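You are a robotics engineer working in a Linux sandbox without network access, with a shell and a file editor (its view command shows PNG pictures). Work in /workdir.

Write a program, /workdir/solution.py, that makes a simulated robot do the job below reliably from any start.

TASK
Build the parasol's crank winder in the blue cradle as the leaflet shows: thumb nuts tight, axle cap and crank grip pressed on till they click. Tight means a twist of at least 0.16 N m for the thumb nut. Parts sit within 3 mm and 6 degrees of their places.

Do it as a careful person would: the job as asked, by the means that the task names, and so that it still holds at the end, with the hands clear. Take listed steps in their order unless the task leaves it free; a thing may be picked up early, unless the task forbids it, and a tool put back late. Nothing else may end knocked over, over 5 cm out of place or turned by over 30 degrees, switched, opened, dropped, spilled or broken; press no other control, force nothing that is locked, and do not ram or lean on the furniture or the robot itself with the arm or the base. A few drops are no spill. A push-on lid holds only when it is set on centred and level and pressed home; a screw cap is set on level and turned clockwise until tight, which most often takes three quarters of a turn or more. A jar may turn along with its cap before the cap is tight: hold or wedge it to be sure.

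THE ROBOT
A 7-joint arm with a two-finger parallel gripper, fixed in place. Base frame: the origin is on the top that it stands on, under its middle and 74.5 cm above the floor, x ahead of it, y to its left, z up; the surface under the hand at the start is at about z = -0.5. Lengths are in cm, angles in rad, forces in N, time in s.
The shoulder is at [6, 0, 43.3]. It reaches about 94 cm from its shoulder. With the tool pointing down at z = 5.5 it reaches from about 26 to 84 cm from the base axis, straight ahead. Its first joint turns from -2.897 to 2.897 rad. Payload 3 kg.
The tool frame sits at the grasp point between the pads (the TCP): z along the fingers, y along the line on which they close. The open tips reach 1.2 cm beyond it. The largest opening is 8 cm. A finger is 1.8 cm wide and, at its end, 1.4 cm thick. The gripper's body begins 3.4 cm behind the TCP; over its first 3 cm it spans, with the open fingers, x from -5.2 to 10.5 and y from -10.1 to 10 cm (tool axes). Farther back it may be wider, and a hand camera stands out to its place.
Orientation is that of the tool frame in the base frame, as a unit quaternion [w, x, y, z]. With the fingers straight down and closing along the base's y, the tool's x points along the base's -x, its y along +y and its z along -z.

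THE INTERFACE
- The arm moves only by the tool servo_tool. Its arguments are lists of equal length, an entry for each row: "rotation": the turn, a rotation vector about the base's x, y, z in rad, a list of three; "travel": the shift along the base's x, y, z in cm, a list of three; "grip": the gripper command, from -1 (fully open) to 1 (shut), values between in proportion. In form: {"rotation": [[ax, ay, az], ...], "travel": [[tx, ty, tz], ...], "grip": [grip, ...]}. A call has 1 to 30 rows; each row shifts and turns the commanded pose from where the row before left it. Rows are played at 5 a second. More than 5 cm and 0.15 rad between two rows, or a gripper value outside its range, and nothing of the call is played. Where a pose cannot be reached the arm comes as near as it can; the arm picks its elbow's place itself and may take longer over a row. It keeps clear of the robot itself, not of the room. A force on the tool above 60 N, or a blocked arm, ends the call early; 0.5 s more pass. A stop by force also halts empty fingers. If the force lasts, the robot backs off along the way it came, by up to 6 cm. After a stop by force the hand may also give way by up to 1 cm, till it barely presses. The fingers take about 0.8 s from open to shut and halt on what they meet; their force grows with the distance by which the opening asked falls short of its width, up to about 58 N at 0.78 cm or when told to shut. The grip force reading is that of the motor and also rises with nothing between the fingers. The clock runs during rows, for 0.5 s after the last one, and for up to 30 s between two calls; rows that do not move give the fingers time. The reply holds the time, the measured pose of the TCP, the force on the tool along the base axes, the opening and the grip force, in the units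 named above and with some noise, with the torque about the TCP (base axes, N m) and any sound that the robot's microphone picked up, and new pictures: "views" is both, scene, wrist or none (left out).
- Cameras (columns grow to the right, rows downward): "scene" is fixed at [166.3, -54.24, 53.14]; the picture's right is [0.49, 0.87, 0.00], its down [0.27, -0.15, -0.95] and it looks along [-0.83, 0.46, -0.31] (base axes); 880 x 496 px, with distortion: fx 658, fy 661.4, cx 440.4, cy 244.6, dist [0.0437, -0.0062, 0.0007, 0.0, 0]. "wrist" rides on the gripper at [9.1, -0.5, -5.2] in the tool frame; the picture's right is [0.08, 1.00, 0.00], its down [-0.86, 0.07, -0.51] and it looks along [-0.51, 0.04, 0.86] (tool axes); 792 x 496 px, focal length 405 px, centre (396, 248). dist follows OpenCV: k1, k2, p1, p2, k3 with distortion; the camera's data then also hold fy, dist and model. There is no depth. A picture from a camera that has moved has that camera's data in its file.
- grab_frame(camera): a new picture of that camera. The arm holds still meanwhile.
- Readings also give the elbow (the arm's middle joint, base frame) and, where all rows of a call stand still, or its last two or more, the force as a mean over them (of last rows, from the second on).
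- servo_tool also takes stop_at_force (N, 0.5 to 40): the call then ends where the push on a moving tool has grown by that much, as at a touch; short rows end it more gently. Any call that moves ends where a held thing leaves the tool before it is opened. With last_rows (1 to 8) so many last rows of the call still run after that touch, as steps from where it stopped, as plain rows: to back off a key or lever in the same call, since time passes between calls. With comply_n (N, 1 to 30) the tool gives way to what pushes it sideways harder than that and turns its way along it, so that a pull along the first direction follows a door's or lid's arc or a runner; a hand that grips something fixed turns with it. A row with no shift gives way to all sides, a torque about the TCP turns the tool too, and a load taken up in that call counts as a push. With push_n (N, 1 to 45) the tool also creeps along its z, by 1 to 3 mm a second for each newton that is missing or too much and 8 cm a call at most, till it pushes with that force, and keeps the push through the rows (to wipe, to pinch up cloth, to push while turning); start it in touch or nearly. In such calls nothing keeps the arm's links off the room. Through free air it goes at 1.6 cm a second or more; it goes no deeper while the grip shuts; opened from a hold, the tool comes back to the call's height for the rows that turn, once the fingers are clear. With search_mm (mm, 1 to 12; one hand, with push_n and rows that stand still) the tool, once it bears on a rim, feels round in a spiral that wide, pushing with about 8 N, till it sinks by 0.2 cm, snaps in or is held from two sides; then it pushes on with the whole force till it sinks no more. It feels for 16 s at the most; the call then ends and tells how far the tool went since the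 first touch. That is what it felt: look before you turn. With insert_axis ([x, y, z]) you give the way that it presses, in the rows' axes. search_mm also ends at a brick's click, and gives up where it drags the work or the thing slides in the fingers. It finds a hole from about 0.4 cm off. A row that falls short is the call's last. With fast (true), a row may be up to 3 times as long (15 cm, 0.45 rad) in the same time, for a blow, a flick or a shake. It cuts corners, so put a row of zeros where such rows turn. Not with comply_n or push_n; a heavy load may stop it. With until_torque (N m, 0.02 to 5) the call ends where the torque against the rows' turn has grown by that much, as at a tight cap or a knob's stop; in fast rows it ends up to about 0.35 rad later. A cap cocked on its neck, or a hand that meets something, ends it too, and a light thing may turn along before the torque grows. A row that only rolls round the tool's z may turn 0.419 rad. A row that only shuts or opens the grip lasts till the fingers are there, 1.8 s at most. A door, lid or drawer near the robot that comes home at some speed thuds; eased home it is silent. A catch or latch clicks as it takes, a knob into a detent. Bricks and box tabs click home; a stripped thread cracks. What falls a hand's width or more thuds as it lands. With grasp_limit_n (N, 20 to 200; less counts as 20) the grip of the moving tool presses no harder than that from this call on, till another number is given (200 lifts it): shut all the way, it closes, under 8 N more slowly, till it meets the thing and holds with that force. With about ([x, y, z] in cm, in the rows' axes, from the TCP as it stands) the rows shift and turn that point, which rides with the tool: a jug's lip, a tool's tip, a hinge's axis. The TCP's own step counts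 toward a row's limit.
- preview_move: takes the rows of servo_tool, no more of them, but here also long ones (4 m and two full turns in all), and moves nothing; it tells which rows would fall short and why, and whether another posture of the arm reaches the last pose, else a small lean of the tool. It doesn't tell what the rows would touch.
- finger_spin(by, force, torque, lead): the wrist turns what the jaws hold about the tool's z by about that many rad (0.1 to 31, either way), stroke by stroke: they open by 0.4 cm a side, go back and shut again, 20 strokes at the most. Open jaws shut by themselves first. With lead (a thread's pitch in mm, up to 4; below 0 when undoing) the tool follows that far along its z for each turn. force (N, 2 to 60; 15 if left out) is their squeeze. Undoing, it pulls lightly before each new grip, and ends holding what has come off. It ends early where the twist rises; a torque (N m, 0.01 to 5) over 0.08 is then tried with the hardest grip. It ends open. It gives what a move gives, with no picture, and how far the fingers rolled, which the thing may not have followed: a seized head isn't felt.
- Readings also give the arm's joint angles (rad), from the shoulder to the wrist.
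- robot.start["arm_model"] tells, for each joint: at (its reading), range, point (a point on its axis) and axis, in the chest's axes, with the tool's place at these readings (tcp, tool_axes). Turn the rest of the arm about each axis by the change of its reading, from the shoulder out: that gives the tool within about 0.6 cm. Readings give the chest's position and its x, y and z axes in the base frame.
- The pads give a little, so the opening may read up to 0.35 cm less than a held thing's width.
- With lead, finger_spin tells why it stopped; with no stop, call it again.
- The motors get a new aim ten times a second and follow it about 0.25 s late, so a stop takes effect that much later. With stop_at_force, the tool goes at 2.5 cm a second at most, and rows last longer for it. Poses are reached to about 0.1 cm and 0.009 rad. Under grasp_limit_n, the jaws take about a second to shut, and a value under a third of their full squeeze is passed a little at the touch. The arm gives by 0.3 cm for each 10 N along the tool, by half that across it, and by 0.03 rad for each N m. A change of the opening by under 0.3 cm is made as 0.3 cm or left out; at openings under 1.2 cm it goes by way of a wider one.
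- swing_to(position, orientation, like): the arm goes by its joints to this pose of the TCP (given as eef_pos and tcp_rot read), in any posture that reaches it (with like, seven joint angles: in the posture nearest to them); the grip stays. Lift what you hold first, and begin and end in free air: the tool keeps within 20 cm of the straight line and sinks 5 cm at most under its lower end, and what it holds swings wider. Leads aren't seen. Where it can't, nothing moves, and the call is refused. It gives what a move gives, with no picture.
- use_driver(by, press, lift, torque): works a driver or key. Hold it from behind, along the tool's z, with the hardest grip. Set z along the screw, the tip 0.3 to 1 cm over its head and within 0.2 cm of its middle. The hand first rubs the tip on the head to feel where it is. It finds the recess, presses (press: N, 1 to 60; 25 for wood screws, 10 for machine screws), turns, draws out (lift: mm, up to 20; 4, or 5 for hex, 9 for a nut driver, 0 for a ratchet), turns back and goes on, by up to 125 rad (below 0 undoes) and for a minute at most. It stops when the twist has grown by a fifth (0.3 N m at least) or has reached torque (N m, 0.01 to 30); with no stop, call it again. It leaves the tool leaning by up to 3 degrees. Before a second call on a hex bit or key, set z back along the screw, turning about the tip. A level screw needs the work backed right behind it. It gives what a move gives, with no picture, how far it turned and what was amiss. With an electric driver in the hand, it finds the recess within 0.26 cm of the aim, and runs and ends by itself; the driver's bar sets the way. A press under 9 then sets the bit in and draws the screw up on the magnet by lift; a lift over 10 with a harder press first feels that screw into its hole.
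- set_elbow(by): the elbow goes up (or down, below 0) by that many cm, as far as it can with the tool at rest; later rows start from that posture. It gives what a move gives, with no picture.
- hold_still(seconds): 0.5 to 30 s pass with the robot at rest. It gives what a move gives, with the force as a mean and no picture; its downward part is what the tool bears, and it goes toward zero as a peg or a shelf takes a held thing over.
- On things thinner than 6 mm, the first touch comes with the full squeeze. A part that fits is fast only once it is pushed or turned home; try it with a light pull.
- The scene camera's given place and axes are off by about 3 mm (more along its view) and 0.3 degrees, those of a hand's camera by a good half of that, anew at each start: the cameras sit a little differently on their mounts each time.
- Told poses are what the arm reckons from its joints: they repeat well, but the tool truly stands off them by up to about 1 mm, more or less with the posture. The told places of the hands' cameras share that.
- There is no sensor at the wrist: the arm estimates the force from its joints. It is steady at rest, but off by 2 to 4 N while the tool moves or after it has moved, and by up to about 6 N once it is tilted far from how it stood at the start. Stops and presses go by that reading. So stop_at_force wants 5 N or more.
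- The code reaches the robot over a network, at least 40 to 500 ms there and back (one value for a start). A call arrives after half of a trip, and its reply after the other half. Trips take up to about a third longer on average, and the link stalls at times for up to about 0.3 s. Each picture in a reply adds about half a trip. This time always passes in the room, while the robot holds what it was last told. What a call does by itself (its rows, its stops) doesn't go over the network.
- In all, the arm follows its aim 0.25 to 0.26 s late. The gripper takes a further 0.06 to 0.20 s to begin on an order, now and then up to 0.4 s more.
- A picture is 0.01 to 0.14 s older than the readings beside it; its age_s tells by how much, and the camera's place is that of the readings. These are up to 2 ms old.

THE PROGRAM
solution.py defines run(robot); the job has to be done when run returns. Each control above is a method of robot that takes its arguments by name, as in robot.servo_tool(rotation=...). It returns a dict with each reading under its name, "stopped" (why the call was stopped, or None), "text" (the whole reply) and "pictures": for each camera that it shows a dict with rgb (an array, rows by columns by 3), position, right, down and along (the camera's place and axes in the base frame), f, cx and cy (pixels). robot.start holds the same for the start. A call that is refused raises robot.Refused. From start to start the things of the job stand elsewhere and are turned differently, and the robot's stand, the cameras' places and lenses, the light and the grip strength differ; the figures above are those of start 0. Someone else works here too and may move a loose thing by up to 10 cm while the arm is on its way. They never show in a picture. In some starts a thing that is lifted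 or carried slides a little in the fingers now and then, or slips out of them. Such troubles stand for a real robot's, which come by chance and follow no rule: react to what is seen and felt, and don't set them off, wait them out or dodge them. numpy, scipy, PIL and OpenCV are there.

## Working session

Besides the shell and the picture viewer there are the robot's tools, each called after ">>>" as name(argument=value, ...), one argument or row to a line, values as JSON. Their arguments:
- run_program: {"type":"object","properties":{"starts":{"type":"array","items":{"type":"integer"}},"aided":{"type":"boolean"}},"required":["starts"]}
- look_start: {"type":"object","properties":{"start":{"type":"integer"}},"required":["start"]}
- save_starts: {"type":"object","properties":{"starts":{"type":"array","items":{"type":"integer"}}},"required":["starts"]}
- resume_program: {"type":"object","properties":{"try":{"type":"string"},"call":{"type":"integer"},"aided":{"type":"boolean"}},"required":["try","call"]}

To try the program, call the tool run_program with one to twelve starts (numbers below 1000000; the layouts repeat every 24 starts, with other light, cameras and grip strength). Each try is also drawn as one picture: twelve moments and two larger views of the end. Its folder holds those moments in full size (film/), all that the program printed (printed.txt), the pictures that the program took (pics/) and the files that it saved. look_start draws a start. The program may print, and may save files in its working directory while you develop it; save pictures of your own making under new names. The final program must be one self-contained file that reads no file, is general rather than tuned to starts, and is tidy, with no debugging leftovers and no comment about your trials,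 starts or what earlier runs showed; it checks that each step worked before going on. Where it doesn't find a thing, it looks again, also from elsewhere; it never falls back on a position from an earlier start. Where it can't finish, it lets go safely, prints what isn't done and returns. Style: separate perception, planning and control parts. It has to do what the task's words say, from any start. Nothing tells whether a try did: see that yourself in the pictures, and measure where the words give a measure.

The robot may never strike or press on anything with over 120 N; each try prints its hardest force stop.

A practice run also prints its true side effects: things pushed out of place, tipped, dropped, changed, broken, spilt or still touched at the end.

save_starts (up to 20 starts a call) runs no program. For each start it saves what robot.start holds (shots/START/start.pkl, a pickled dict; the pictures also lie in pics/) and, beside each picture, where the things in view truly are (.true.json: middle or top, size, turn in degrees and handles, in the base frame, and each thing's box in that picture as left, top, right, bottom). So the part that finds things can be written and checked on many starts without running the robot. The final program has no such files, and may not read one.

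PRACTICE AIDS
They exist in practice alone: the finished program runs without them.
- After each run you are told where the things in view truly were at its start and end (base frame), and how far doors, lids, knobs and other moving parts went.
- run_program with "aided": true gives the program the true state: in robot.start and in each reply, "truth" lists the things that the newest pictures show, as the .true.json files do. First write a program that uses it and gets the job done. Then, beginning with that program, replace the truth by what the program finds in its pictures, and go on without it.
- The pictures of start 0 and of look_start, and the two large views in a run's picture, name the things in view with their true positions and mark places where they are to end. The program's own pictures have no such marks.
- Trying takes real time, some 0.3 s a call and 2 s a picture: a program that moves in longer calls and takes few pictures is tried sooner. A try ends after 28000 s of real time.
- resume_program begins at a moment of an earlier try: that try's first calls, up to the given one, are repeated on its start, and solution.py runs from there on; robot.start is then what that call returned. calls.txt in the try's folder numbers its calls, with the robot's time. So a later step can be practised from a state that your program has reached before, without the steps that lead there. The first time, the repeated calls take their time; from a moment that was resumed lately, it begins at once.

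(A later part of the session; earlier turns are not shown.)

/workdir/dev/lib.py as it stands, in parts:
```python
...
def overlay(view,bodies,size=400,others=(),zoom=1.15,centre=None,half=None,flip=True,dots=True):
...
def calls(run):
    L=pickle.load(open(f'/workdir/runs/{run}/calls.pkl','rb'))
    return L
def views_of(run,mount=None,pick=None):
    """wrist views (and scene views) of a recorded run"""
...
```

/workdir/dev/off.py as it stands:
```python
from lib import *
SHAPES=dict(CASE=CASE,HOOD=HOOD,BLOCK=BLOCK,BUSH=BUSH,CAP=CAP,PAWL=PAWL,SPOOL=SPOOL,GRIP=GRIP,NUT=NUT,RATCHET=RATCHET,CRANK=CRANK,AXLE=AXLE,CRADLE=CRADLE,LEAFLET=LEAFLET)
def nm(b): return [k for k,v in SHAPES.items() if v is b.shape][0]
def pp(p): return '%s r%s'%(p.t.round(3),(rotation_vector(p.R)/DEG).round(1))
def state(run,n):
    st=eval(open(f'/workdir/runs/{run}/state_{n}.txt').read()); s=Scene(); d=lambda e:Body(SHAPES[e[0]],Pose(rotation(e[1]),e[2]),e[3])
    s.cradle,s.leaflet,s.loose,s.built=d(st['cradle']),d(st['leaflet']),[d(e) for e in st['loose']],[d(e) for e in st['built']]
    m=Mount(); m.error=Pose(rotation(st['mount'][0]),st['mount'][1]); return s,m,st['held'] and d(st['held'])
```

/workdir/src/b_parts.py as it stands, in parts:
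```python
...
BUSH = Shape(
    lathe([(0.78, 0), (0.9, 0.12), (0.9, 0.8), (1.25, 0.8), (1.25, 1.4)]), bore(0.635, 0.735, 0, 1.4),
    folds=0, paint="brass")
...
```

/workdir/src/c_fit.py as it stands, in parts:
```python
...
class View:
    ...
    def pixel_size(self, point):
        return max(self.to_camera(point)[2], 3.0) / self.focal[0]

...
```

```bash
cd /workdir && for r in 026_start13 026_start3; do dev/lg $r | grep -A3 lowered | grep "lowered\|searched\|pushed" | sed 's/\[[0-9]* p[0-9]*\] //;s/ drop .00//;s/ False//' | paste - - - | head -14; dev/lg $r | grep -v "^\[" | sort | uniq -c; done; awk '$1>=57 && $1<=70' runs/026_start3/calls_log.txt | grep -v pic | cut -c1-400
```

```text
lowered [-.01 . .07]	lowered [-.02 .03 .74]	searched [-.19 -.02 .63]
pushed [-.09 -.01 .54]	lowered [.02 -.02 .69]	searched [-.05 .09 .5]
pushed [.07 .05 .25]	lowered [-.02 .04 .69]	searched [-. .1 .48]
pushed [.04 .11 .5]	lowered [.03 . .72]	searched [.13 -.13 .46]
pushed [.15 -.16 .51]	lowered [-.05 .05 .7]	searched [-.09 -.1 .52]
pushed [-.05 -.1 .21]	lowered [.01 .05 .73]	searched [.24 -.1 .64]
pushed [.24 -.09 .52]	lowered [.04 .01 .73]	searched [.03 -.12 .5]
pushed [.07 -.11 .52]	lowered [.03 .09 .79]	searched [-.09 -.01 .7]
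pushed [-.02 -.01 .63]	lowered [. .01 .74]	searched [-.04 .1 .49]
pushed [-.01 .08 .54]	lowered [.01 . .74]	searched [.01 -.16 .68]
pushed [.05 -.14 .6]	lowered [.01 -.04 .78]	searched [.22 .04 .72]
pushed [.25 .06 .64]	lowered [.05 -.06 .75]	searched [-.06 -.19 .66]
pushed [-.03 -.13 .61]	lowered [.05 -.01 .73]	searched [-.04 -.04 .67]
pushed [-. -.01 .59]	lowered [-.01 .03 .77]	searched [.06 -.11 .75]
      1 Stopped: the lower bush could not be fitted. Not fitted: ['lower bush', 'axle', 'spool', 'ratchet wheel', 'pawl', 'hood', 'first thumb nut', 'second thumb nut', 'upper bush', 'cran
     11 lower bush: it does not go on
      3 lower bush: it slipped out of the fingers
      1 real 935 cpu 92 pics 100
lowered [.06 . .06]	lowered [.01 .05 .67]	searched [-.1 .06 .47]
pushed [-.02 .07 .38]	lowered [.04 . .7]	searched [-.03 .1 .59]
pushed [.01 .07 .38]	lowered [-.01 -.02 .68]	searched [.13 .04 .48]
pushed [.13 .02 .43]	lowered [-.04 -.03 .68]	searched [.04 .08 .52]
pushed [.06 .08 .37]	lowered [.01 -.01 .69]	searched [.1 -.07 .47]
pushed [.1 -.04 .47]	lowered [.03 -.04 .71]	searched [-. .08 .5]
pushed [.07 .06 .38]	lowered [.02 .03 .67]	searched [.16 .15 .5]
pushed [.14 .11 .32]	lowered [. . .71]	searched [.06 .09 .49]
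pushed [.1 .05 .37]	lowered [. .04 .7]	searched [.11 -.1 .54]
pushed [.13 -.05 .45]	lowered [-.01 -.01 .7]	searched [-.16 .01 .46]
pushed [-.09 .05 .32]	lowered [.01 -.05 .65]	searched [.02 .13 .5]
pushed [.07 .08 .29]	lowered [-.05 . .66]	searched [.01 .09 .45]
pushed [.03 .05 .41]	lowered [-.05 -.01 .65]	searched [.01 .12 .49]
pushed [.05 .09 .3]	lowered [-.02 -.01 .68]	searched [.07 .12 .53]
      1 Stopped: the lower bush could not be fitted. Not fitted: ['lower bush', 'axle', 'spool', 'ratchet wheel', 'pawl', 'hood', 'first thumb nut', 'second thumb nut', 'upper bush', 'cran
     14 lower bush: it does not go on
      1 real 1071 cpu 93 pics 98
57 servo_ 181.6 [-0.02, -0.03, 0.04]  -> [47.34, 20.91, 4.11] F [0.8, -0.5, -0.2] Tz -0.05 op 2.32 51.9
58 servo_ 182.4 [0.01, 0.04, -0.02]  -> [47.35, 20.98, 4.09] F [1.3, -1.1, 0.5] Tz -0.02 op 2.32 52.2
59 servo_ 184.2 [0.0, 0.0, -1.6] {'stop_at_force': 10} -> [47.37, 21.02, 3.65] F [0.4, -0.1, 2.3] Tz -0.02 op 2.32 51.9 stopped in row 6: the force on the tool changed by as much as was asked; the commanded pose now lies on the row's line, as far along as the tool got
60 servo_ 194.2 [0.0, 0.0, 0.0] {'push_n': 10, 'search_mm': 3, 'insert_axis': [0, 0, -1]} -> [47.26, 21.03, 3.45] F [0.08, 0.39, 8.47] Tz 0.0 op 2.32 52.3 the tool went since the first touch: [-0.11, 0.02, -0.23] stopped in row 2: it sank and bears again, or is held from two sides; the commanded pose is now the measured one
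61 servo_ 195.8 [0.0, 0.0, -0.97] {'stop_at_force': 25} -> [47.34, 21.05, 3.36] F [-6.9, -3.0, 22.0] Tz 0.03 op 2.32 52.9
62 servo_ 196.6 [0.08, 0.02, 0.88]  -> [47.34, 21.04, 3.36] F [-0.2, 0.5, -0.9] Tz 0.0 op 2.32 51.7
63 servo_ 198.4 [0.0, 0.0, 2.93] {'stop_at_force': 14} -> [47.3, 21.02, 6.24] F [1.8, -0.3, 0.9] Tz -0.11 op 2.32 51.9
64 servo_ 199.7 [0.02, -0.08, 0.08]  -> [47.37, 20.99, 6.39] F [0.4, -0.9, -0.5] Tz -0.01 op 2.32 51.6
65 servo_ 200.9 [0.0, 0.0, -1.39] {'stop_at_force': 14} -> [47.35, 20.98, 5.03] F [1.0, -0.6, 1.1] Tz 0.16 op 2.32 51.7
66 servo_ 202.1 [-0.01, 0.04, -0.92]  -> [47.35, 20.99, 4.08] F [1.2, -0.4, -0.9] Tz 0.16 op 2.32 52.2
67 servo_ 203.8 [0.0, 0.0, -1.6] {'stop_at_force': 10} -> [47.38, 21.01, 3.66] F [1.2, -1.5, 1.1] Tz -0.05 op 2.32 52.0 stopped in row 6: the force on the tool changed by as much as was asked; the commanded pose now lies on the row's line, as far along as the tool got
68 servo_ 210.1 [0.0, 0.0, 0.0] {'push_n': 10, 'search_mm': 3, 'insert_axis': [0, 0, -1]} -> [47.31, 21.11, 3.55] F [0.58, -2.08, 8.04] Tz 0.12 op 2.32 51.5 the tool went since the first touch: [-0.08, 0.09, -0.1] stopped in row 2: it sank and bears again, or is held from two sides; the commanded pose is now the measured one
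69 servo_ 211.8 [0.0, 0.0, -1.09] {'stop_at_force': 25} -> [47.36, 21.08, 3.34] F [-4.6, -3.4, 24.7] Tz 0.04 op 2.32 51.9
70 servo_ 212.6 [0.05, -0.03, 0.88]  -> [47.35, 21.08, 3.34] F [-0.5, 0.3, 2.4] Tz 0.04 op 2.32 52.1
```

```bash
cd /workdir && sed -n 1,200p dev/job0.py | grep -n -A32 "def insert" | cut -c1-170; for r in 01{3,4,5,6,7,8,9}* 02{0,1,2}*; do :; done; grep -l "BUSH\|bush" runs/*/log.txt
```

```text
runs/014_start11/log.txt
runs/024_start11/log.txt
runs/025_start0/log.txt
runs/026_start11/log.txt
runs/026_start13/log.txt
runs/026_start3/log.txt
```

```bash
cd /workdir && dev/lg 014_start11 | grep -i -A12 "bush" | tail -22; grep -n "stop_at_force\|push_n" runs/014_start11/calls_log.txt | cut -c1-200 | tail -8; awk '$1>=66 && $1<=71 || $1>=264 && $1<=268' runs/025_start0/calls_log.txt | grep -v pic | cut -c1-200; grep -n "" runs/026_start3/calls.txt | sed -n '116,126p' | cut -c1-150
```

```text
[53 p31] host CRADLE .642 890 [.007 .017 .017]
[53 p31] host CASE .531 1207 [.023 -.005 .005]
[59 p31] STATE 125
[59 p31] above [-.009 -.012 .844] r[. -. -.1] drop -.100
[60 p31] lowered [.059 -.026 .404] r[. -. -.1] stopped in row 5: the force on the tool changed by as much as was asked; the commanded pose now lies on the row's line, as far along 
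[60 p32] inhand .616 203 [.08 -.017 .007] [.1 -.1 -.1] [.048 .009 .03 .007 .008 .047]
[61 p32] searched [-.104 .074 .057] r[-.7 -.5 1.3] stopped in row 3: it sank and bears again, or is held from two sides; the commanded pose is now the measured one [-.31 -1.32 8.39
[61 p33] inhand .615 200 [-.015 .014 .007] [-. . -.] [.049 .009 .03 .007 .008 .048]
[61 p33] final [-.09 .059 .05] r[-.7 -.6 1.3]
[66 p35] refit BUSH .649 [-.138 -.011 -.058] r[-1.1 1.3 -1.7] [.01 .01 .011 .014 .014 .117]
[66 p35] placed [-.138 -.011 -.058] r[-1.1 1.3 -1.7]
[66 p35] STATE 138
[66 p35] ===== axle
[68 p37] refit AXLE .596 [-.002 -.008 -.028] r[.1 .1 -33.3] [.012 .013 .02 .005 .005 .025]
[68 p37] grasp [. . 5.47] r[127.3 127.3 .] .361
[69 p38] refit AXLE .606 [-.026 .013 .009] r[.1 .1 .8] [.011 .008 .011 .003 .004 .018]
[75 p38] closed .930 want .963 None [.36 -1.1 .63] [.075 -.022 -.006] r[-.3 -.1 -.1]
[76 p39] inhand .719 243 [-.017 .023 .007] [-. -.9 .7] [.048 .007 .032 .002 .007 .019]
[78 p40] inhand .590 243 [.051 .011 .019] [.2 -.2 -1.7] [.05 .008 .034 .002 .008 .021]
[78 p40] host CRADLE .686 761 [-.013 .032 -.004]
[78 p40] host CASE .604 1059 [-.09 .051 -.01]
[84 p40] STATE 165
51:21 servo_ 93.3 [0.0, -0.01, -2.47] {'stop_at_force': 10} -> [41.6, -8.49, 0.93] F [0.1, -0.4, 1.7] Tz -0.07 op 6.59 0.0
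69:37 servo_ 114.8 [0.0, 0.0, -1.37] {'stop_at_force': 6} -> [47.73, -29.5, 1.82] F [-0.5, -1.4, 1.1] Tz -0.08 op 5.11 59.9 stopped in row 6: the force on the tool changed by as much as was asked; the
83:45 servo_ 133.9 [0.01, 0.0, -2.48] {'stop_at_force': 10} -> [38.21, -38.95, 1.65] F [1.4, -0.3, 2.3] Tz -0.09 op 3.74 0.0
100:60 servo_ 149.8 [0.0, 0.0, -1.05] {'stop_at_force': 6} -> [47.88, -29.6, 3.23] F [-0.1, -0.8, 2.6] Tz -0.12 op 2.15 60.2 stopped in row 5: the force on the tool changed by as much as was asked; th
102:61 servo_ 158.4 [0.0, 0.0, 0.0] {'push_n': 8, 'search_mm': 2, 'insert_axis': [0, 0, -1]} -> [47.71, -29.59, 2.89] F [-0.31, -1.32, 8.39] Tz -0.05 op 2.15 59.8 the tool went since the first touch: 
117:70 servo_ 183.0 [0.01, 0.01, -4.25] {'stop_at_force': 10} -> [60.46, -38.37, 5.37] F [0.6, -0.8, 0.9] Tz -0.06 op 2.33 0.1
134:85 servo_ 201.1 [0.0, 0.0, -1.6] {'stop_at_force': 6} -> [47.74, -29.76, 6.38] F [0.2, -0.7, 1.8] Tz -0.15 op 0.96 60.0 stopped in row 7: the force on the tool changed by as much as was asked; the
66 servo_ 220.7 [0.03, 0.0, -0.03]  -> [56.97, 12.36, 4.14] F [-0.5, -0.1, 0.9] Tz 0.02 op 2.32 58.1
67 servo_ 222.8 [0.0, 0.0, -1.6] {'stop_at_force': 10} -> [57.04, 12.4, 3.7] F [-0.8, -0.8, 2.2] Tz -0.09 op 2.32 57.9 stopped in row 6: the force on the tool changed by as much as was asked; the comm
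68 servo_ 231.3 [0.0, 0.0, 0.0] {'push_n': 10, 'search_mm': 3, 'insert_axis': [0, 0, -1]} -> [56.96, 12.22, 3.33] F [-0.2, -0.68, 9.2] Tz -0.04 op 2.32 57.9 the tool went since the first touch: [-0.08
69 servo_ 233.0 [0.0, 0.0, -0.85] {'stop_at_force': 25} -> [57.02, 12.28, 3.14] F [-3.6, -0.5, 17.3] Tz -0.01 op 2.32 58.2
70 servo_ 235.0 [0.0, 0.0, 0.0] {'grasp_limit_n': 200} -> [56.99, 12.28, 3.15] F [0.17, -0.18, 0.59] Tz -0.04 op 3.2 0.0
71 servo_ 236.3 [-0.01, 0.01, 2.5]  -> [56.94, 12.25, 4.91] F [-0.9, -1.8, -0.1] Tz -0.16 op 3.2 0.1
264 servo_ 823.1 [-0.04, 0.04, 0.01]  -> [56.88, 12.33, 11.53] F [0.2, -2.4, 1.0] Tz -0.12 op 2.32 58.1
265 servo_ 827.8 [0.0, 0.0, -4.11] {'stop_at_force': 10} -> [57.0, 12.33, 8.38] F [-0.4, -2.6, 1.5] Tz -0.14 op 2.32 58.1 stopped in row 19: the force on the tool changed by as much as was asked; the 
266 servo_ 838.1 [0.0, 0.0, 0.0] {'push_n': 10, 'search_mm': 3, 'insert_axis': [0, 0, -1]} -> [56.86, 12.27, 8.01] F [0.28, -1.85, 7.5] Tz -0.11 op 2.32 58.0 the tool went since the first touch: [-0.1
267 servo_ 839.4 [0.0, 0.0, -0.56] {'stop_at_force': 25} -> [56.89, 12.29, 7.97] F [-3.8, 0.3, 13.3] Tz -0.14 op 2.32 58.2
268 servo_ 841.3 [0.0, 0.0, 0.0] {'grasp_limit_n': 200} -> [56.85, 12.3, 7.99] F [-1.14, -0.42, 0.39] Tz -0.14 op 3.2 0.1
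116:116 173.1 s servo_tool
117:117 173.3 s preview_move
118:118 177.7 s servo_tool
119:119 178.8 s servo_tool
120:120 178.9 s grab_frame
121:121 180.1 s servo_tool
122:122 180.9 s servo_tool
123:123 181.6 s servo_tool
124:124 182.4 s servo_tool
125:125 184.2 s servo_tool
126:126 194.2 s servo_tool
```

```bash
cd /workdir && cat > dev/v1.py <<'E'
from off import *
run='026_start3'
s,m,_=state(run,100)
W,_=views_of(run,m,pick=[27,28,30,31,32])
case=s.built[0]
b=[b for b in s.loose if b.shape is BUSH][-1]
ims=[]
for v in W:
    c=case([-0.6,0,1.4]) if v.n in(27,28,32) else b.middle
    ims.append(overlay(v,[case],size=500,centre=c,half=2/v.pixel_size(c),dots=False))
v=W[-1]; c=v.tool([0,0,1.4]); ims.append(overlay(v,[case],size=500,centre=c,half=2/v.pixel_size(c),dots=False))
cv2.imwrite('/workdir/view/a.png',np.vstack([np.hstack(ims[:3]),np.hstack(ims[3:])]))
E
cd dev && python3 v1.py
```

```text
(no output)
```

View /workdir/view/a.png

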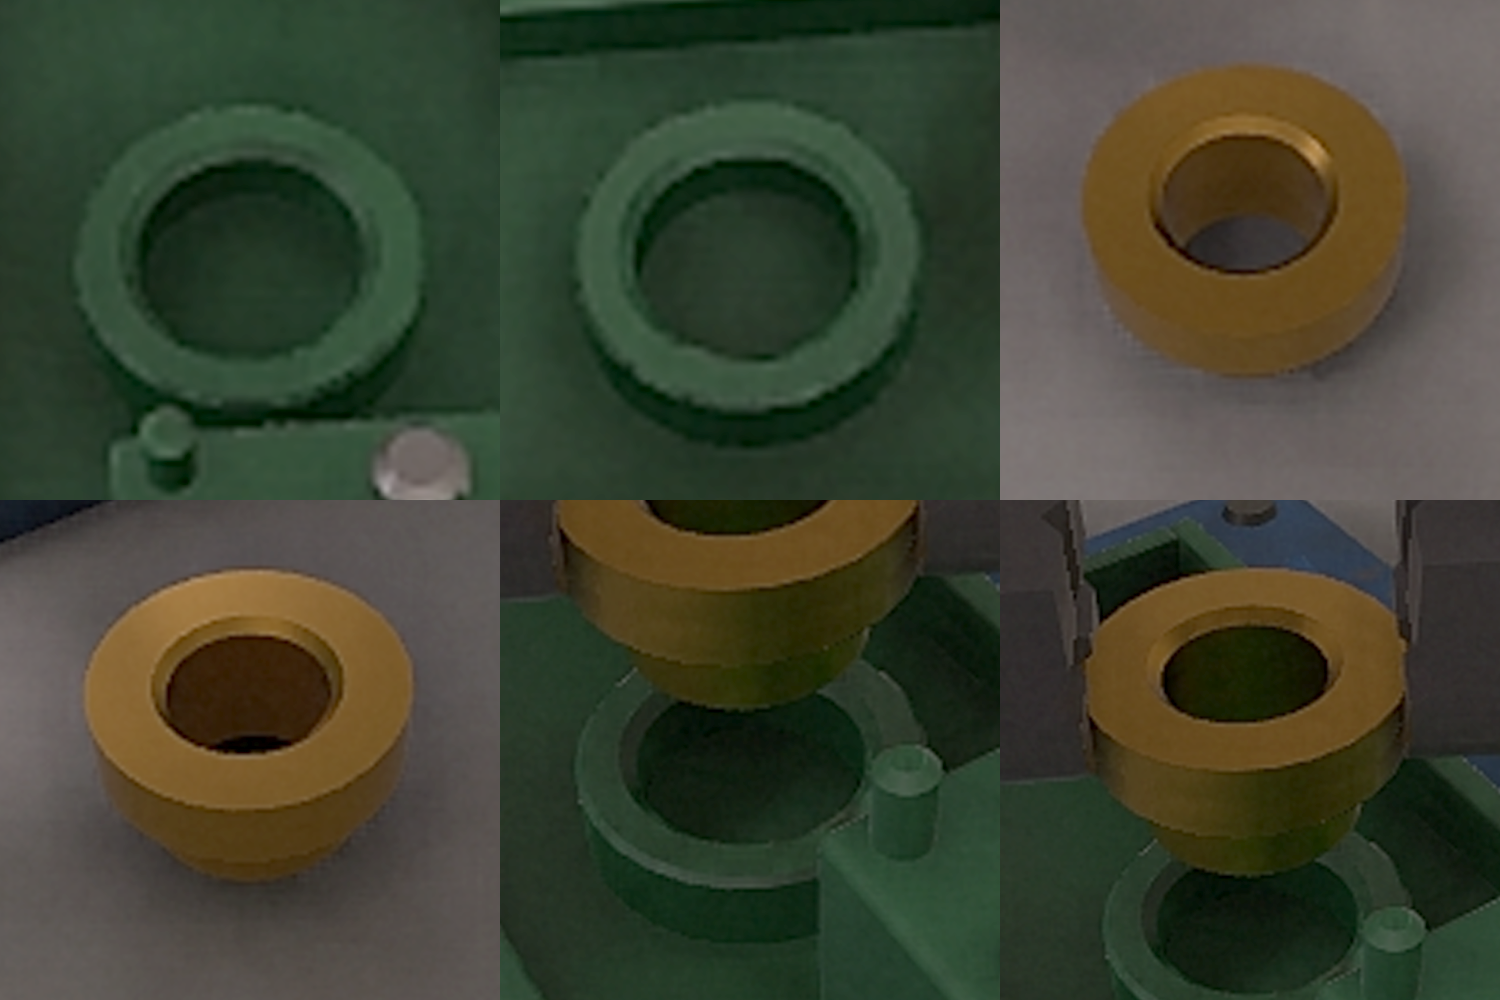

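```bash
cd /workdir && cat > solution.py <<'E'
import numpy as np
def run(robot):
    def mv(dz,n,g,**k):
        r=robot.servo_tool(travel=[[0,0,dz]]*n,rotation=[[0,0,0]]*n,grip=[g]*n,**k)
        print(dz*n,g,k,r['eef_pos'],r['contact_force'],r['opening'],r.get('heard'),str(r['stopped'])[:20],[(t['centre'],t['tilt']) for t in r.get('truth') or [] if 'bush' in t['name']][:1] if 'views' in k else '')
    mv(0,1,1,views='wrist')
    mv(0,4,0.2,views='wrist')
    mv(0,1,1)
    for k in range(7): mv(-0.15,2,1)
    mv(0,5,1,views='wrist')
    mv(0.2,7,1)
    mv(0,4,0.2,views='wrist')
E
```

```text
(no output)
```

>>> resume_program(
  try="026_start3",
  call=125,
  aided=true,
)

```text
start 3: the program ran to its end; ended at 200 s after 13 calls; force stops 0; side effects: cw case is still touched; picture: runs/027_start3/film.png
truly, at the start (base frame, cm): green winder case middle [41.9, -18.8, 2.8], turned 141.0 degrees; brass bush middle [51.3, 42.5, 0.2], turned 44.0 degrees; hex axle middle [44.7, 0.4, 4.0], turned 67.0 degrees; cord spool middle [23.9, 13.4, 0.3], turned 167.0 degrees; ratchet wheel middle [62.2, 44.8, 0.2], turned -62.0 degrees; red pawl middle [37.4, 34.9, 0.1], turned 14.0 degrees; green hood middle [74.0, 43.7, 2.0], turned -174.0 degrees; brass bush middle [56.4, 17.3, 0.2], turned 122.0 degrees; crank arm middle [32.8, 30.7, 0.9], turned 36.0 degrees; thumb nut middle [40.6, 45.7, 0.2], turned -96.0 degrees; thumb nut middle [27.7, 22.3, 0.2], turned -150.0 degrees; red axle cap middle [65.2, 34.0, 0.3], turned -76.0 degrees; crank grip middle [49.5, 35.8, 0.6], turned -161.0 degrees; leaflet middle [71.1, 2.9, 13.8], turned -126.0 degrees; wooden axle block middle [44.7, 0.4, 0.8], turned -139.0 degrees
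truly, at the end (base frame, cm): green winder case middle [47.0, 20.6, 3.6], turned -126.0 degrees; brass bush middle [51.3, 42.5, 0.2], turned 44.0 degrees; cord spool middle [23.9, 13.4, 0.3], turned 167.0 degrees; ratchet wheel middle [62.2, 44.8, 0.2], turned -62.0 degrees; red pawl middle [37.4, 34.9, 0.1], turned 14.0 degrees; green hood middle [74.0, 43.7, 2.0], turned -174.0 degrees; brass bush middle [47.3, 21.1, 1.6], turned 33.0 degrees; crank arm middle [32.8, 30.7, 0.9], turned 36.0 degrees; thumb nut middle [40.6, 45.7, 0.2], turned -96.0 degrees; thumb nut middle [27.7, 22.3, 0.2], turned -150.0 degrees; red axle cap middle [65.2, 34.0, 0.3], turned -76.0 degrees; crank grip middle [49.5, 35.8, 0.6], turned -161.0 degrees; wooden axle block middle [44.7, 0.4, 0.8], turned -139.0 degrees; leaflet middle [71.1, 2.9, 13.8], turned -126.0 degrees
0 1 {'views': 'wrist'} [47.38, 21.0, 3.66] [0.5, -0.1, 2.6] 2.32 None None [([51.3, 42.5, 0.2], 0)]
0 0.2 {'views': 'wrist'} [47.38, 21.0, 3.66] [0.4, 0.1, 1.8] 3.23 None None [([51.3, 42.5, 0.2], 0)]
0 1 {} [47.38, 21.0, 3.67] [0.5, 0.2, 1.8] 2.32 None None 
-0.3 1 {} [47.38, 21.01, 3.67] [-2.3, -1.1, 10.0] 2.32 None None 
-0.3 1 {} [47.4, 21.01, 3.63] [-4.9, -0.6, 16.7] 2.32 None None 
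-0.3 1 {} [47.4, 21.01, 3.62] [-5.4, -2.5, 24.1] 2.32 None None 
-0.3 1 {} [47.38, 21.01, 3.19] [-2.6, -2.5, 22.0] 2.32 None None 
-0.3 1 {} [47.39, 21.02, 3.18] [-5.3, -5.0, 29.5] 2.32 None None 
-0.3 1 {} [47.42, 21.01, 3.03] [-7.1, -4.9, 33.9] 2.32 None None 
-0.3 1 {} [47.42, 21.02, 3.02] [-9.7, -4.1, 41.8] 2.32 None None 
0 1 {'views': 'wrist'} [47.43, 21.03, 3.02] [-8.9, -4.0, 41.4] 2.32 None None [([51.3, 42.5, 0.2], 0)]
1.4000000000000001 1 {} [47.37, 20.99, 3.02] [1.6, 0.5, 3.8] 2.32 None None 
0 0.2 {'views': 'wrist'} [47.38, 20.97, 2.97] [0.9, -1.4, 3.3] 3.23 None None [([51.3, 42.5, 0.2], 0)]
```

```bash
cd /workdir/dev && python3 - <<'E'
from off import *
for run in ('026_start11',):
    L=calls(run); n=0
    print(L[0][2]['arm_model']['range'])
    for name,kw,r in L:
        if 'eef_pos' in r:
            print(n,r['eef_pos'],r['joint angles'],r['elbow']); n+=1
        elif name=='preview_move' and n>=16: print('   ',r['text'][:250])
for run in ('025_start0','026_start13','026_start3'):
    L=calls(run)
    J=np.array([r['joint angles'] for _,_,r in L if 'eef_pos' in r]); print(run,J.min(0),J.max(0))
E
```

```text
[[-2.86234, 2.86234], [-1.72788, 1.72788], [-2.86234, 2.86234], [0.10472, 3.03687], [-2.86234, 2.86234], [-0.57596, 3.12414], [-3.64774, 2.07694]]
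0 [40.15, -19.24, 25.5] [-0.513, -0.119, 0.002, 2.749, 0.002, 0.513, -0.513] [9.92, -2.23, 75.68]
1 [27.24, -28.98, 41.98] [-0.878, -0.579, -0.056, 2.66, -0.04, 1.063, 0.283] [-1.01, 7.7, 74.3]
2 [34.96, -21.39, 41.98] [-0.641, -0.576, 0.005, 2.66, -0.003, 1.059, 0.0] [-2.2, 6.19, 74.28]
3 [39.95, -11.87, 41.96] [-0.422, -0.581, 0.084, 2.662, 0.047, 1.058, -0.295] [-3.3, 4.89, 74.22]
4 [49.69, -27.76, 13.91] [-0.583, 0.473, 0.014, 2.306, -0.023, 0.368, 1.728] [24.2, -11.9, 67.71]
5 [48.27, -32.63, 24.62] [-0.808, 0.25, 0.147, 2.279, -0.066, 0.616, 0.869] [17.7, -10.48, 71.89]
6 [46.1, -28.13, 13.95] [-0.881, 0.44, 0.223, 2.398, -0.295, 0.323, 0.3] [20.57, -14.79, 68.5]
7 [46.45, -31.81, 13.93] [-1.239, 0.546, 0.499, 2.286, -0.634, 0.442, -1.084] [17.11, -20.1, 66.51]
8 [50.1, -31.42, 13.94] [-1.447, 0.731, 0.77, 2.157, -0.92, 0.627, -2.443] [14.79, -24.62, 62.89]
9 [34.48, -23.64, 21.54] [-2.466, 0.262, 1.63, 2.789, -0.63, 0.445, -2.698] [5.11, -11.2, 74.01]
10 [42.78, -4.44, 21.55] [-2.238, 0.08, 2.07, 2.815, -0.188, 0.374, -1.44] [12.61, -3.41, 75.09]
11 [69.1, -34.72, 21.56] [-2.857, -1.314, 1.874, 1.388, 1.255, 1.328, -2.093] [38.2, 1.22, 48.91]
12 [55.97, -41.6, 21.58] [-2.822, -1.3, 1.792, 1.73, 1.332, 1.314, -1.435] [37.92, 1.99, 50.02]
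13 [56.81, -27.92, 21.58] [-2.433, -1.353, 1.703, 2.0, 1.422, 1.361, 0.819] [34.9, 14.0, 49.11]
14 [23.5, -32.56, 21.58] [-2.457, -1.325, 1.609, 2.693, 1.499, 1.332, 0.651] [35.01, 13.01, 50.7]
15 [41.67, 9.69, 21.52] [-1.115, -1.309, 1.609, 2.693, 1.494, 1.318, 0.656] [-0.1, 31.1, 51.2]
    every row is in reach
16 [26.99, -36.84, 21.57] [-2.595, -1.243, 1.644, 2.525, 1.436, 1.269, -1.716] [36.0, 8.6, 52.89]
17 [17.14, -41.97, 21.55] [-2.855, -1.627, 1.59, 2.494, 1.625, 1.599, -2.194] [38.61, 1.0, 41.39]
    every row is in reach
18 [16.26, -38.63, 31.64] [-2.754, -1.398, 1.332, 2.567, 1.281, 1.555, -0.887] [37.51, 4.2, 50.71]
025_start0 [-0.801 -0.59  -0.548  0.707 -1.522 -0.443 -3.004] [0.958 1.641 1.206 2.824 0.939 1.173 2.093]
026_start13 [-2.522 -1.515 -0.389  0.967 -0.686  0.183 -3.655] [1.101 0.459 2.855 2.815 1.772 1.375 1.494]
026_start3 [-2.101 -0.744 -0.496  1.442 -1.223 -0.178 -3.183] [1.038 0.867 2.499 2.824 0.93  1.066 1.869]
```

```bash
cd /workdir && grep servo runs/026_start11/calls.txt | awk '{printf "%d:%s ",NR,$1}'; cat > solution.py <<'E'
import numpy as np
def run(robot):
    def show(r): print(r['time'],r['eef_pos'],r['joint angles'],r['elbow'],r['stopped'],[l for l in r['text'].split('\n')[10:] if 'chest' not in l and 'allow' not in l]); return r
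    r=robot.start
    show(robot.set_elbow(by=30)); r=show(robot.set_elbow(by=30))
    q=r['joint angles']; p=r['eef_pos']
    b=np.arctan2(p[1],p[0]-6)
    show(robot.swing_to(position=p,orientation=r['tcp_rot'],like=[b,0,0,q[3],0,q[5],q[6]]))
E
```

```text
1:4 2:7 3:10 4:13 5:16 6:19 7:22 8:25 9:28 10:31 11:34 12:47 13:60 14:63 15:66 16:69 17:70 18:72 
```

>>> resume_program(
  try="026_start11",
  call=25,
)

```text
start 11: the program ran to its end; ended at 36 s after 3 calls; force stops 0; side effects: none; picture: runs/028_start11/film.png
truly, at the start (base frame, cm): green winder case middle [41.1, -8.3, 2.6], turned 158.0 degrees; brass bush middle [38.2, -39.0, 0.3], turned 71.0 degrees; hex axle middle [60.5, -38.3, 3.8], turned 42.0 degrees; cord spool middle [29.7, 4.8, 0.4], turned -48.0 degrees; ratchet wheel middle [32.3, -32.3, 0.2], turned -50.0 degrees; red pawl middle [55.2, -28.3, 0.1], turned 19.0 degrees; green hood middle [53.6, -57.4, 1.9], turned 75.0 degrees; brass bush middle [26.0, -13.9, 0.3], turned 43.0 degrees; crank arm middle [43.1, -44.0, 0.9], turned 55.0 degrees; thumb nut middle [67.8, -36.5, 0.2], turned -22.0 degrees; thumb nut middle [37.7, -19.4, 0.2], turned -145.0 degrees; red axle cap middle [64.7, -23.6, 0.3], turned 57.0 degrees; crank grip middle [40.2, -32.8, 0.6], turned -138.0 degrees; leaflet middle [72.7, -10.8, 13.4], turned -47.0 degrees; wooden axle block middle [60.5, -38.3, 0.8], turned -45.0 degrees
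truly, at the end (base frame, cm): green winder case middle [41.1, -8.3, 2.6], turned 158.0 degrees; brass bush middle [38.2, -39.0, 0.3], turned 71.0 degrees; hex axle middle [60.5, -38.3, 3.8], turned 42.0 degrees; cord spool middle [29.7, 4.8, 0.4], turned -48.0 degrees; ratchet wheel middle [32.3, -32.3, 0.2], turned -50.0 degrees; red pawl middle [55.2, -28.3, 0.1], turned 19.0 degrees; green hood middle [53.6, -57.4, 1.9], turned 75.0 degrees; brass bush middle [26.0, -13.9, 0.3], turned 43.0 degrees; crank arm middle [43.1, -44.0, 0.9], turned 55.0 degrees; thumb nut middle [67.8, -36.5, 0.2], turned -22.0 degrees; thumb nut middle [37.7, -19.4, 0.2], turned -145.0 degrees; red axle cap middle [64.7, -23.6, 0.3], turned 57.0 degrees; crank grip middle [40.2, -32.8, 0.6], turned -138.0 degrees; wooden axle block middle [60.5, -38.3, 0.8], turned -45.0 degrees; leaflet middle [72.7, -10.8, 13.4], turned -47.0 degrees
34.0 [50.09, -31.37, 13.9] [-0.915, 0.536, 0.262, 2.217, -0.328, 0.424, -2.822] [21.71, -16.9, 66.4] None []
34.9 [50.09, -31.37, 13.91] [-0.915, 0.536, 0.262, 2.217, -0.332, 0.424, -2.819] [21.71, -16.9, 66.4] None []
36.0 [50.09, -31.38, 13.88] [-0.726, 0.518, 0.094, 2.225, -0.122, 0.401, -2.967] [23.51, -14.51, 66.69] None []
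```

>>> resume_program(
  try="026_start11",
  call=60,
)

```text
start 11: the program ran to its end; ended at 65 s after 3 calls; force stops 0; side effects: none; picture: runs/029_start11/film.png
truly, at the start (base frame, cm): green winder case middle [41.1, -8.3, 2.6], turned 158.0 degrees; brass bush middle [38.2, -39.0, 0.3], turned 71.0 degrees; hex axle middle [60.5, -38.3, 3.8], turned 42.0 degrees; cord spool middle [29.7, 4.8, 0.4], turned -48.0 degrees; ratchet wheel middle [32.3, -32.3, 0.2], turned -50.0 degrees; red pawl middle [55.2, -28.3, 0.1], turned 19.0 degrees; green hood middle [53.6, -57.4, 1.9], turned 75.0 degrees; brass bush middle [26.0, -13.9, 0.3], turned 43.0 degrees; crank arm middle [43.1, -44.0, 0.9], turned 55.0 degrees; thumb nut middle [67.8, -36.5, 0.2], turned -22.0 degrees; thumb nut middle [37.7, -19.4, 0.2], turned -145.0 degrees; red axle cap middle [64.7, -23.6, 0.3], turned 57.0 degrees; crank grip middle [40.2, -32.8, 0.6], turned -138.0 degrees; leaflet middle [72.7, -10.8, 13.4], turned -47.0 degrees; wooden axle block middle [60.5, -38.3, 0.8], turned -45.0 degrees
truly, at the end (base frame, cm): green winder case middle [41.1, -8.3, 2.6], turned 158.0 degrees; brass bush middle [38.2, -39.0, 0.3], turned 71.0 degrees; hex axle middle [60.5, -38.3, 3.8], turned 42.0 degrees; cord spool middle [29.7, 4.8, 0.4], turned -48.0 degrees; ratchet wheel middle [32.3, -32.3, 0.2], turned -50.0 degrees; red pawl middle [55.2, -28.3, 0.1], turned 19.0 degrees; green hood middle [53.6, -57.4, 1.9], turned 75.0 degrees; brass bush middle [26.0, -13.9, 0.3], turned 43.0 degrees; crank arm middle [43.1, -44.0, 0.9], turned 55.0 degrees; thumb nut middle [67.8, -36.5, 0.2], turned -22.0 degrees; thumb nut middle [37.7, -19.4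, 0.2], turned -145.0 degrees; red axle cap middle [64.7, -23.6, 0.3], turned 57.0 degrees; crank grip middle [40.2, -32.8, 0.6], turned -138.0 degrees; wooden axle block middle [60.5, -38.3, 0.8], turned -45.0 degrees; leaflet middle [72.7, -10.8, 13.4], turned -47.0 degrees
58.8 [56.87, -27.92, 21.66] [-2.855, -0.592, 2.34, 2.073, 0.632, 0.74, 1.157] [29.12, 0.61, 66.3] None []
59.6 [56.84, -27.96, 21.61] [-2.855, -0.593, 2.34, 2.073, 0.635, 0.74, 1.154] [29.19, 0.63, 66.31] None []
64.6 [56.87, -27.94, 21.63] [-0.332, 0.422, -0.168, 2.105, 0.11, 0.627, 1.499] [24.81, -8.0, 68.79] None []
```

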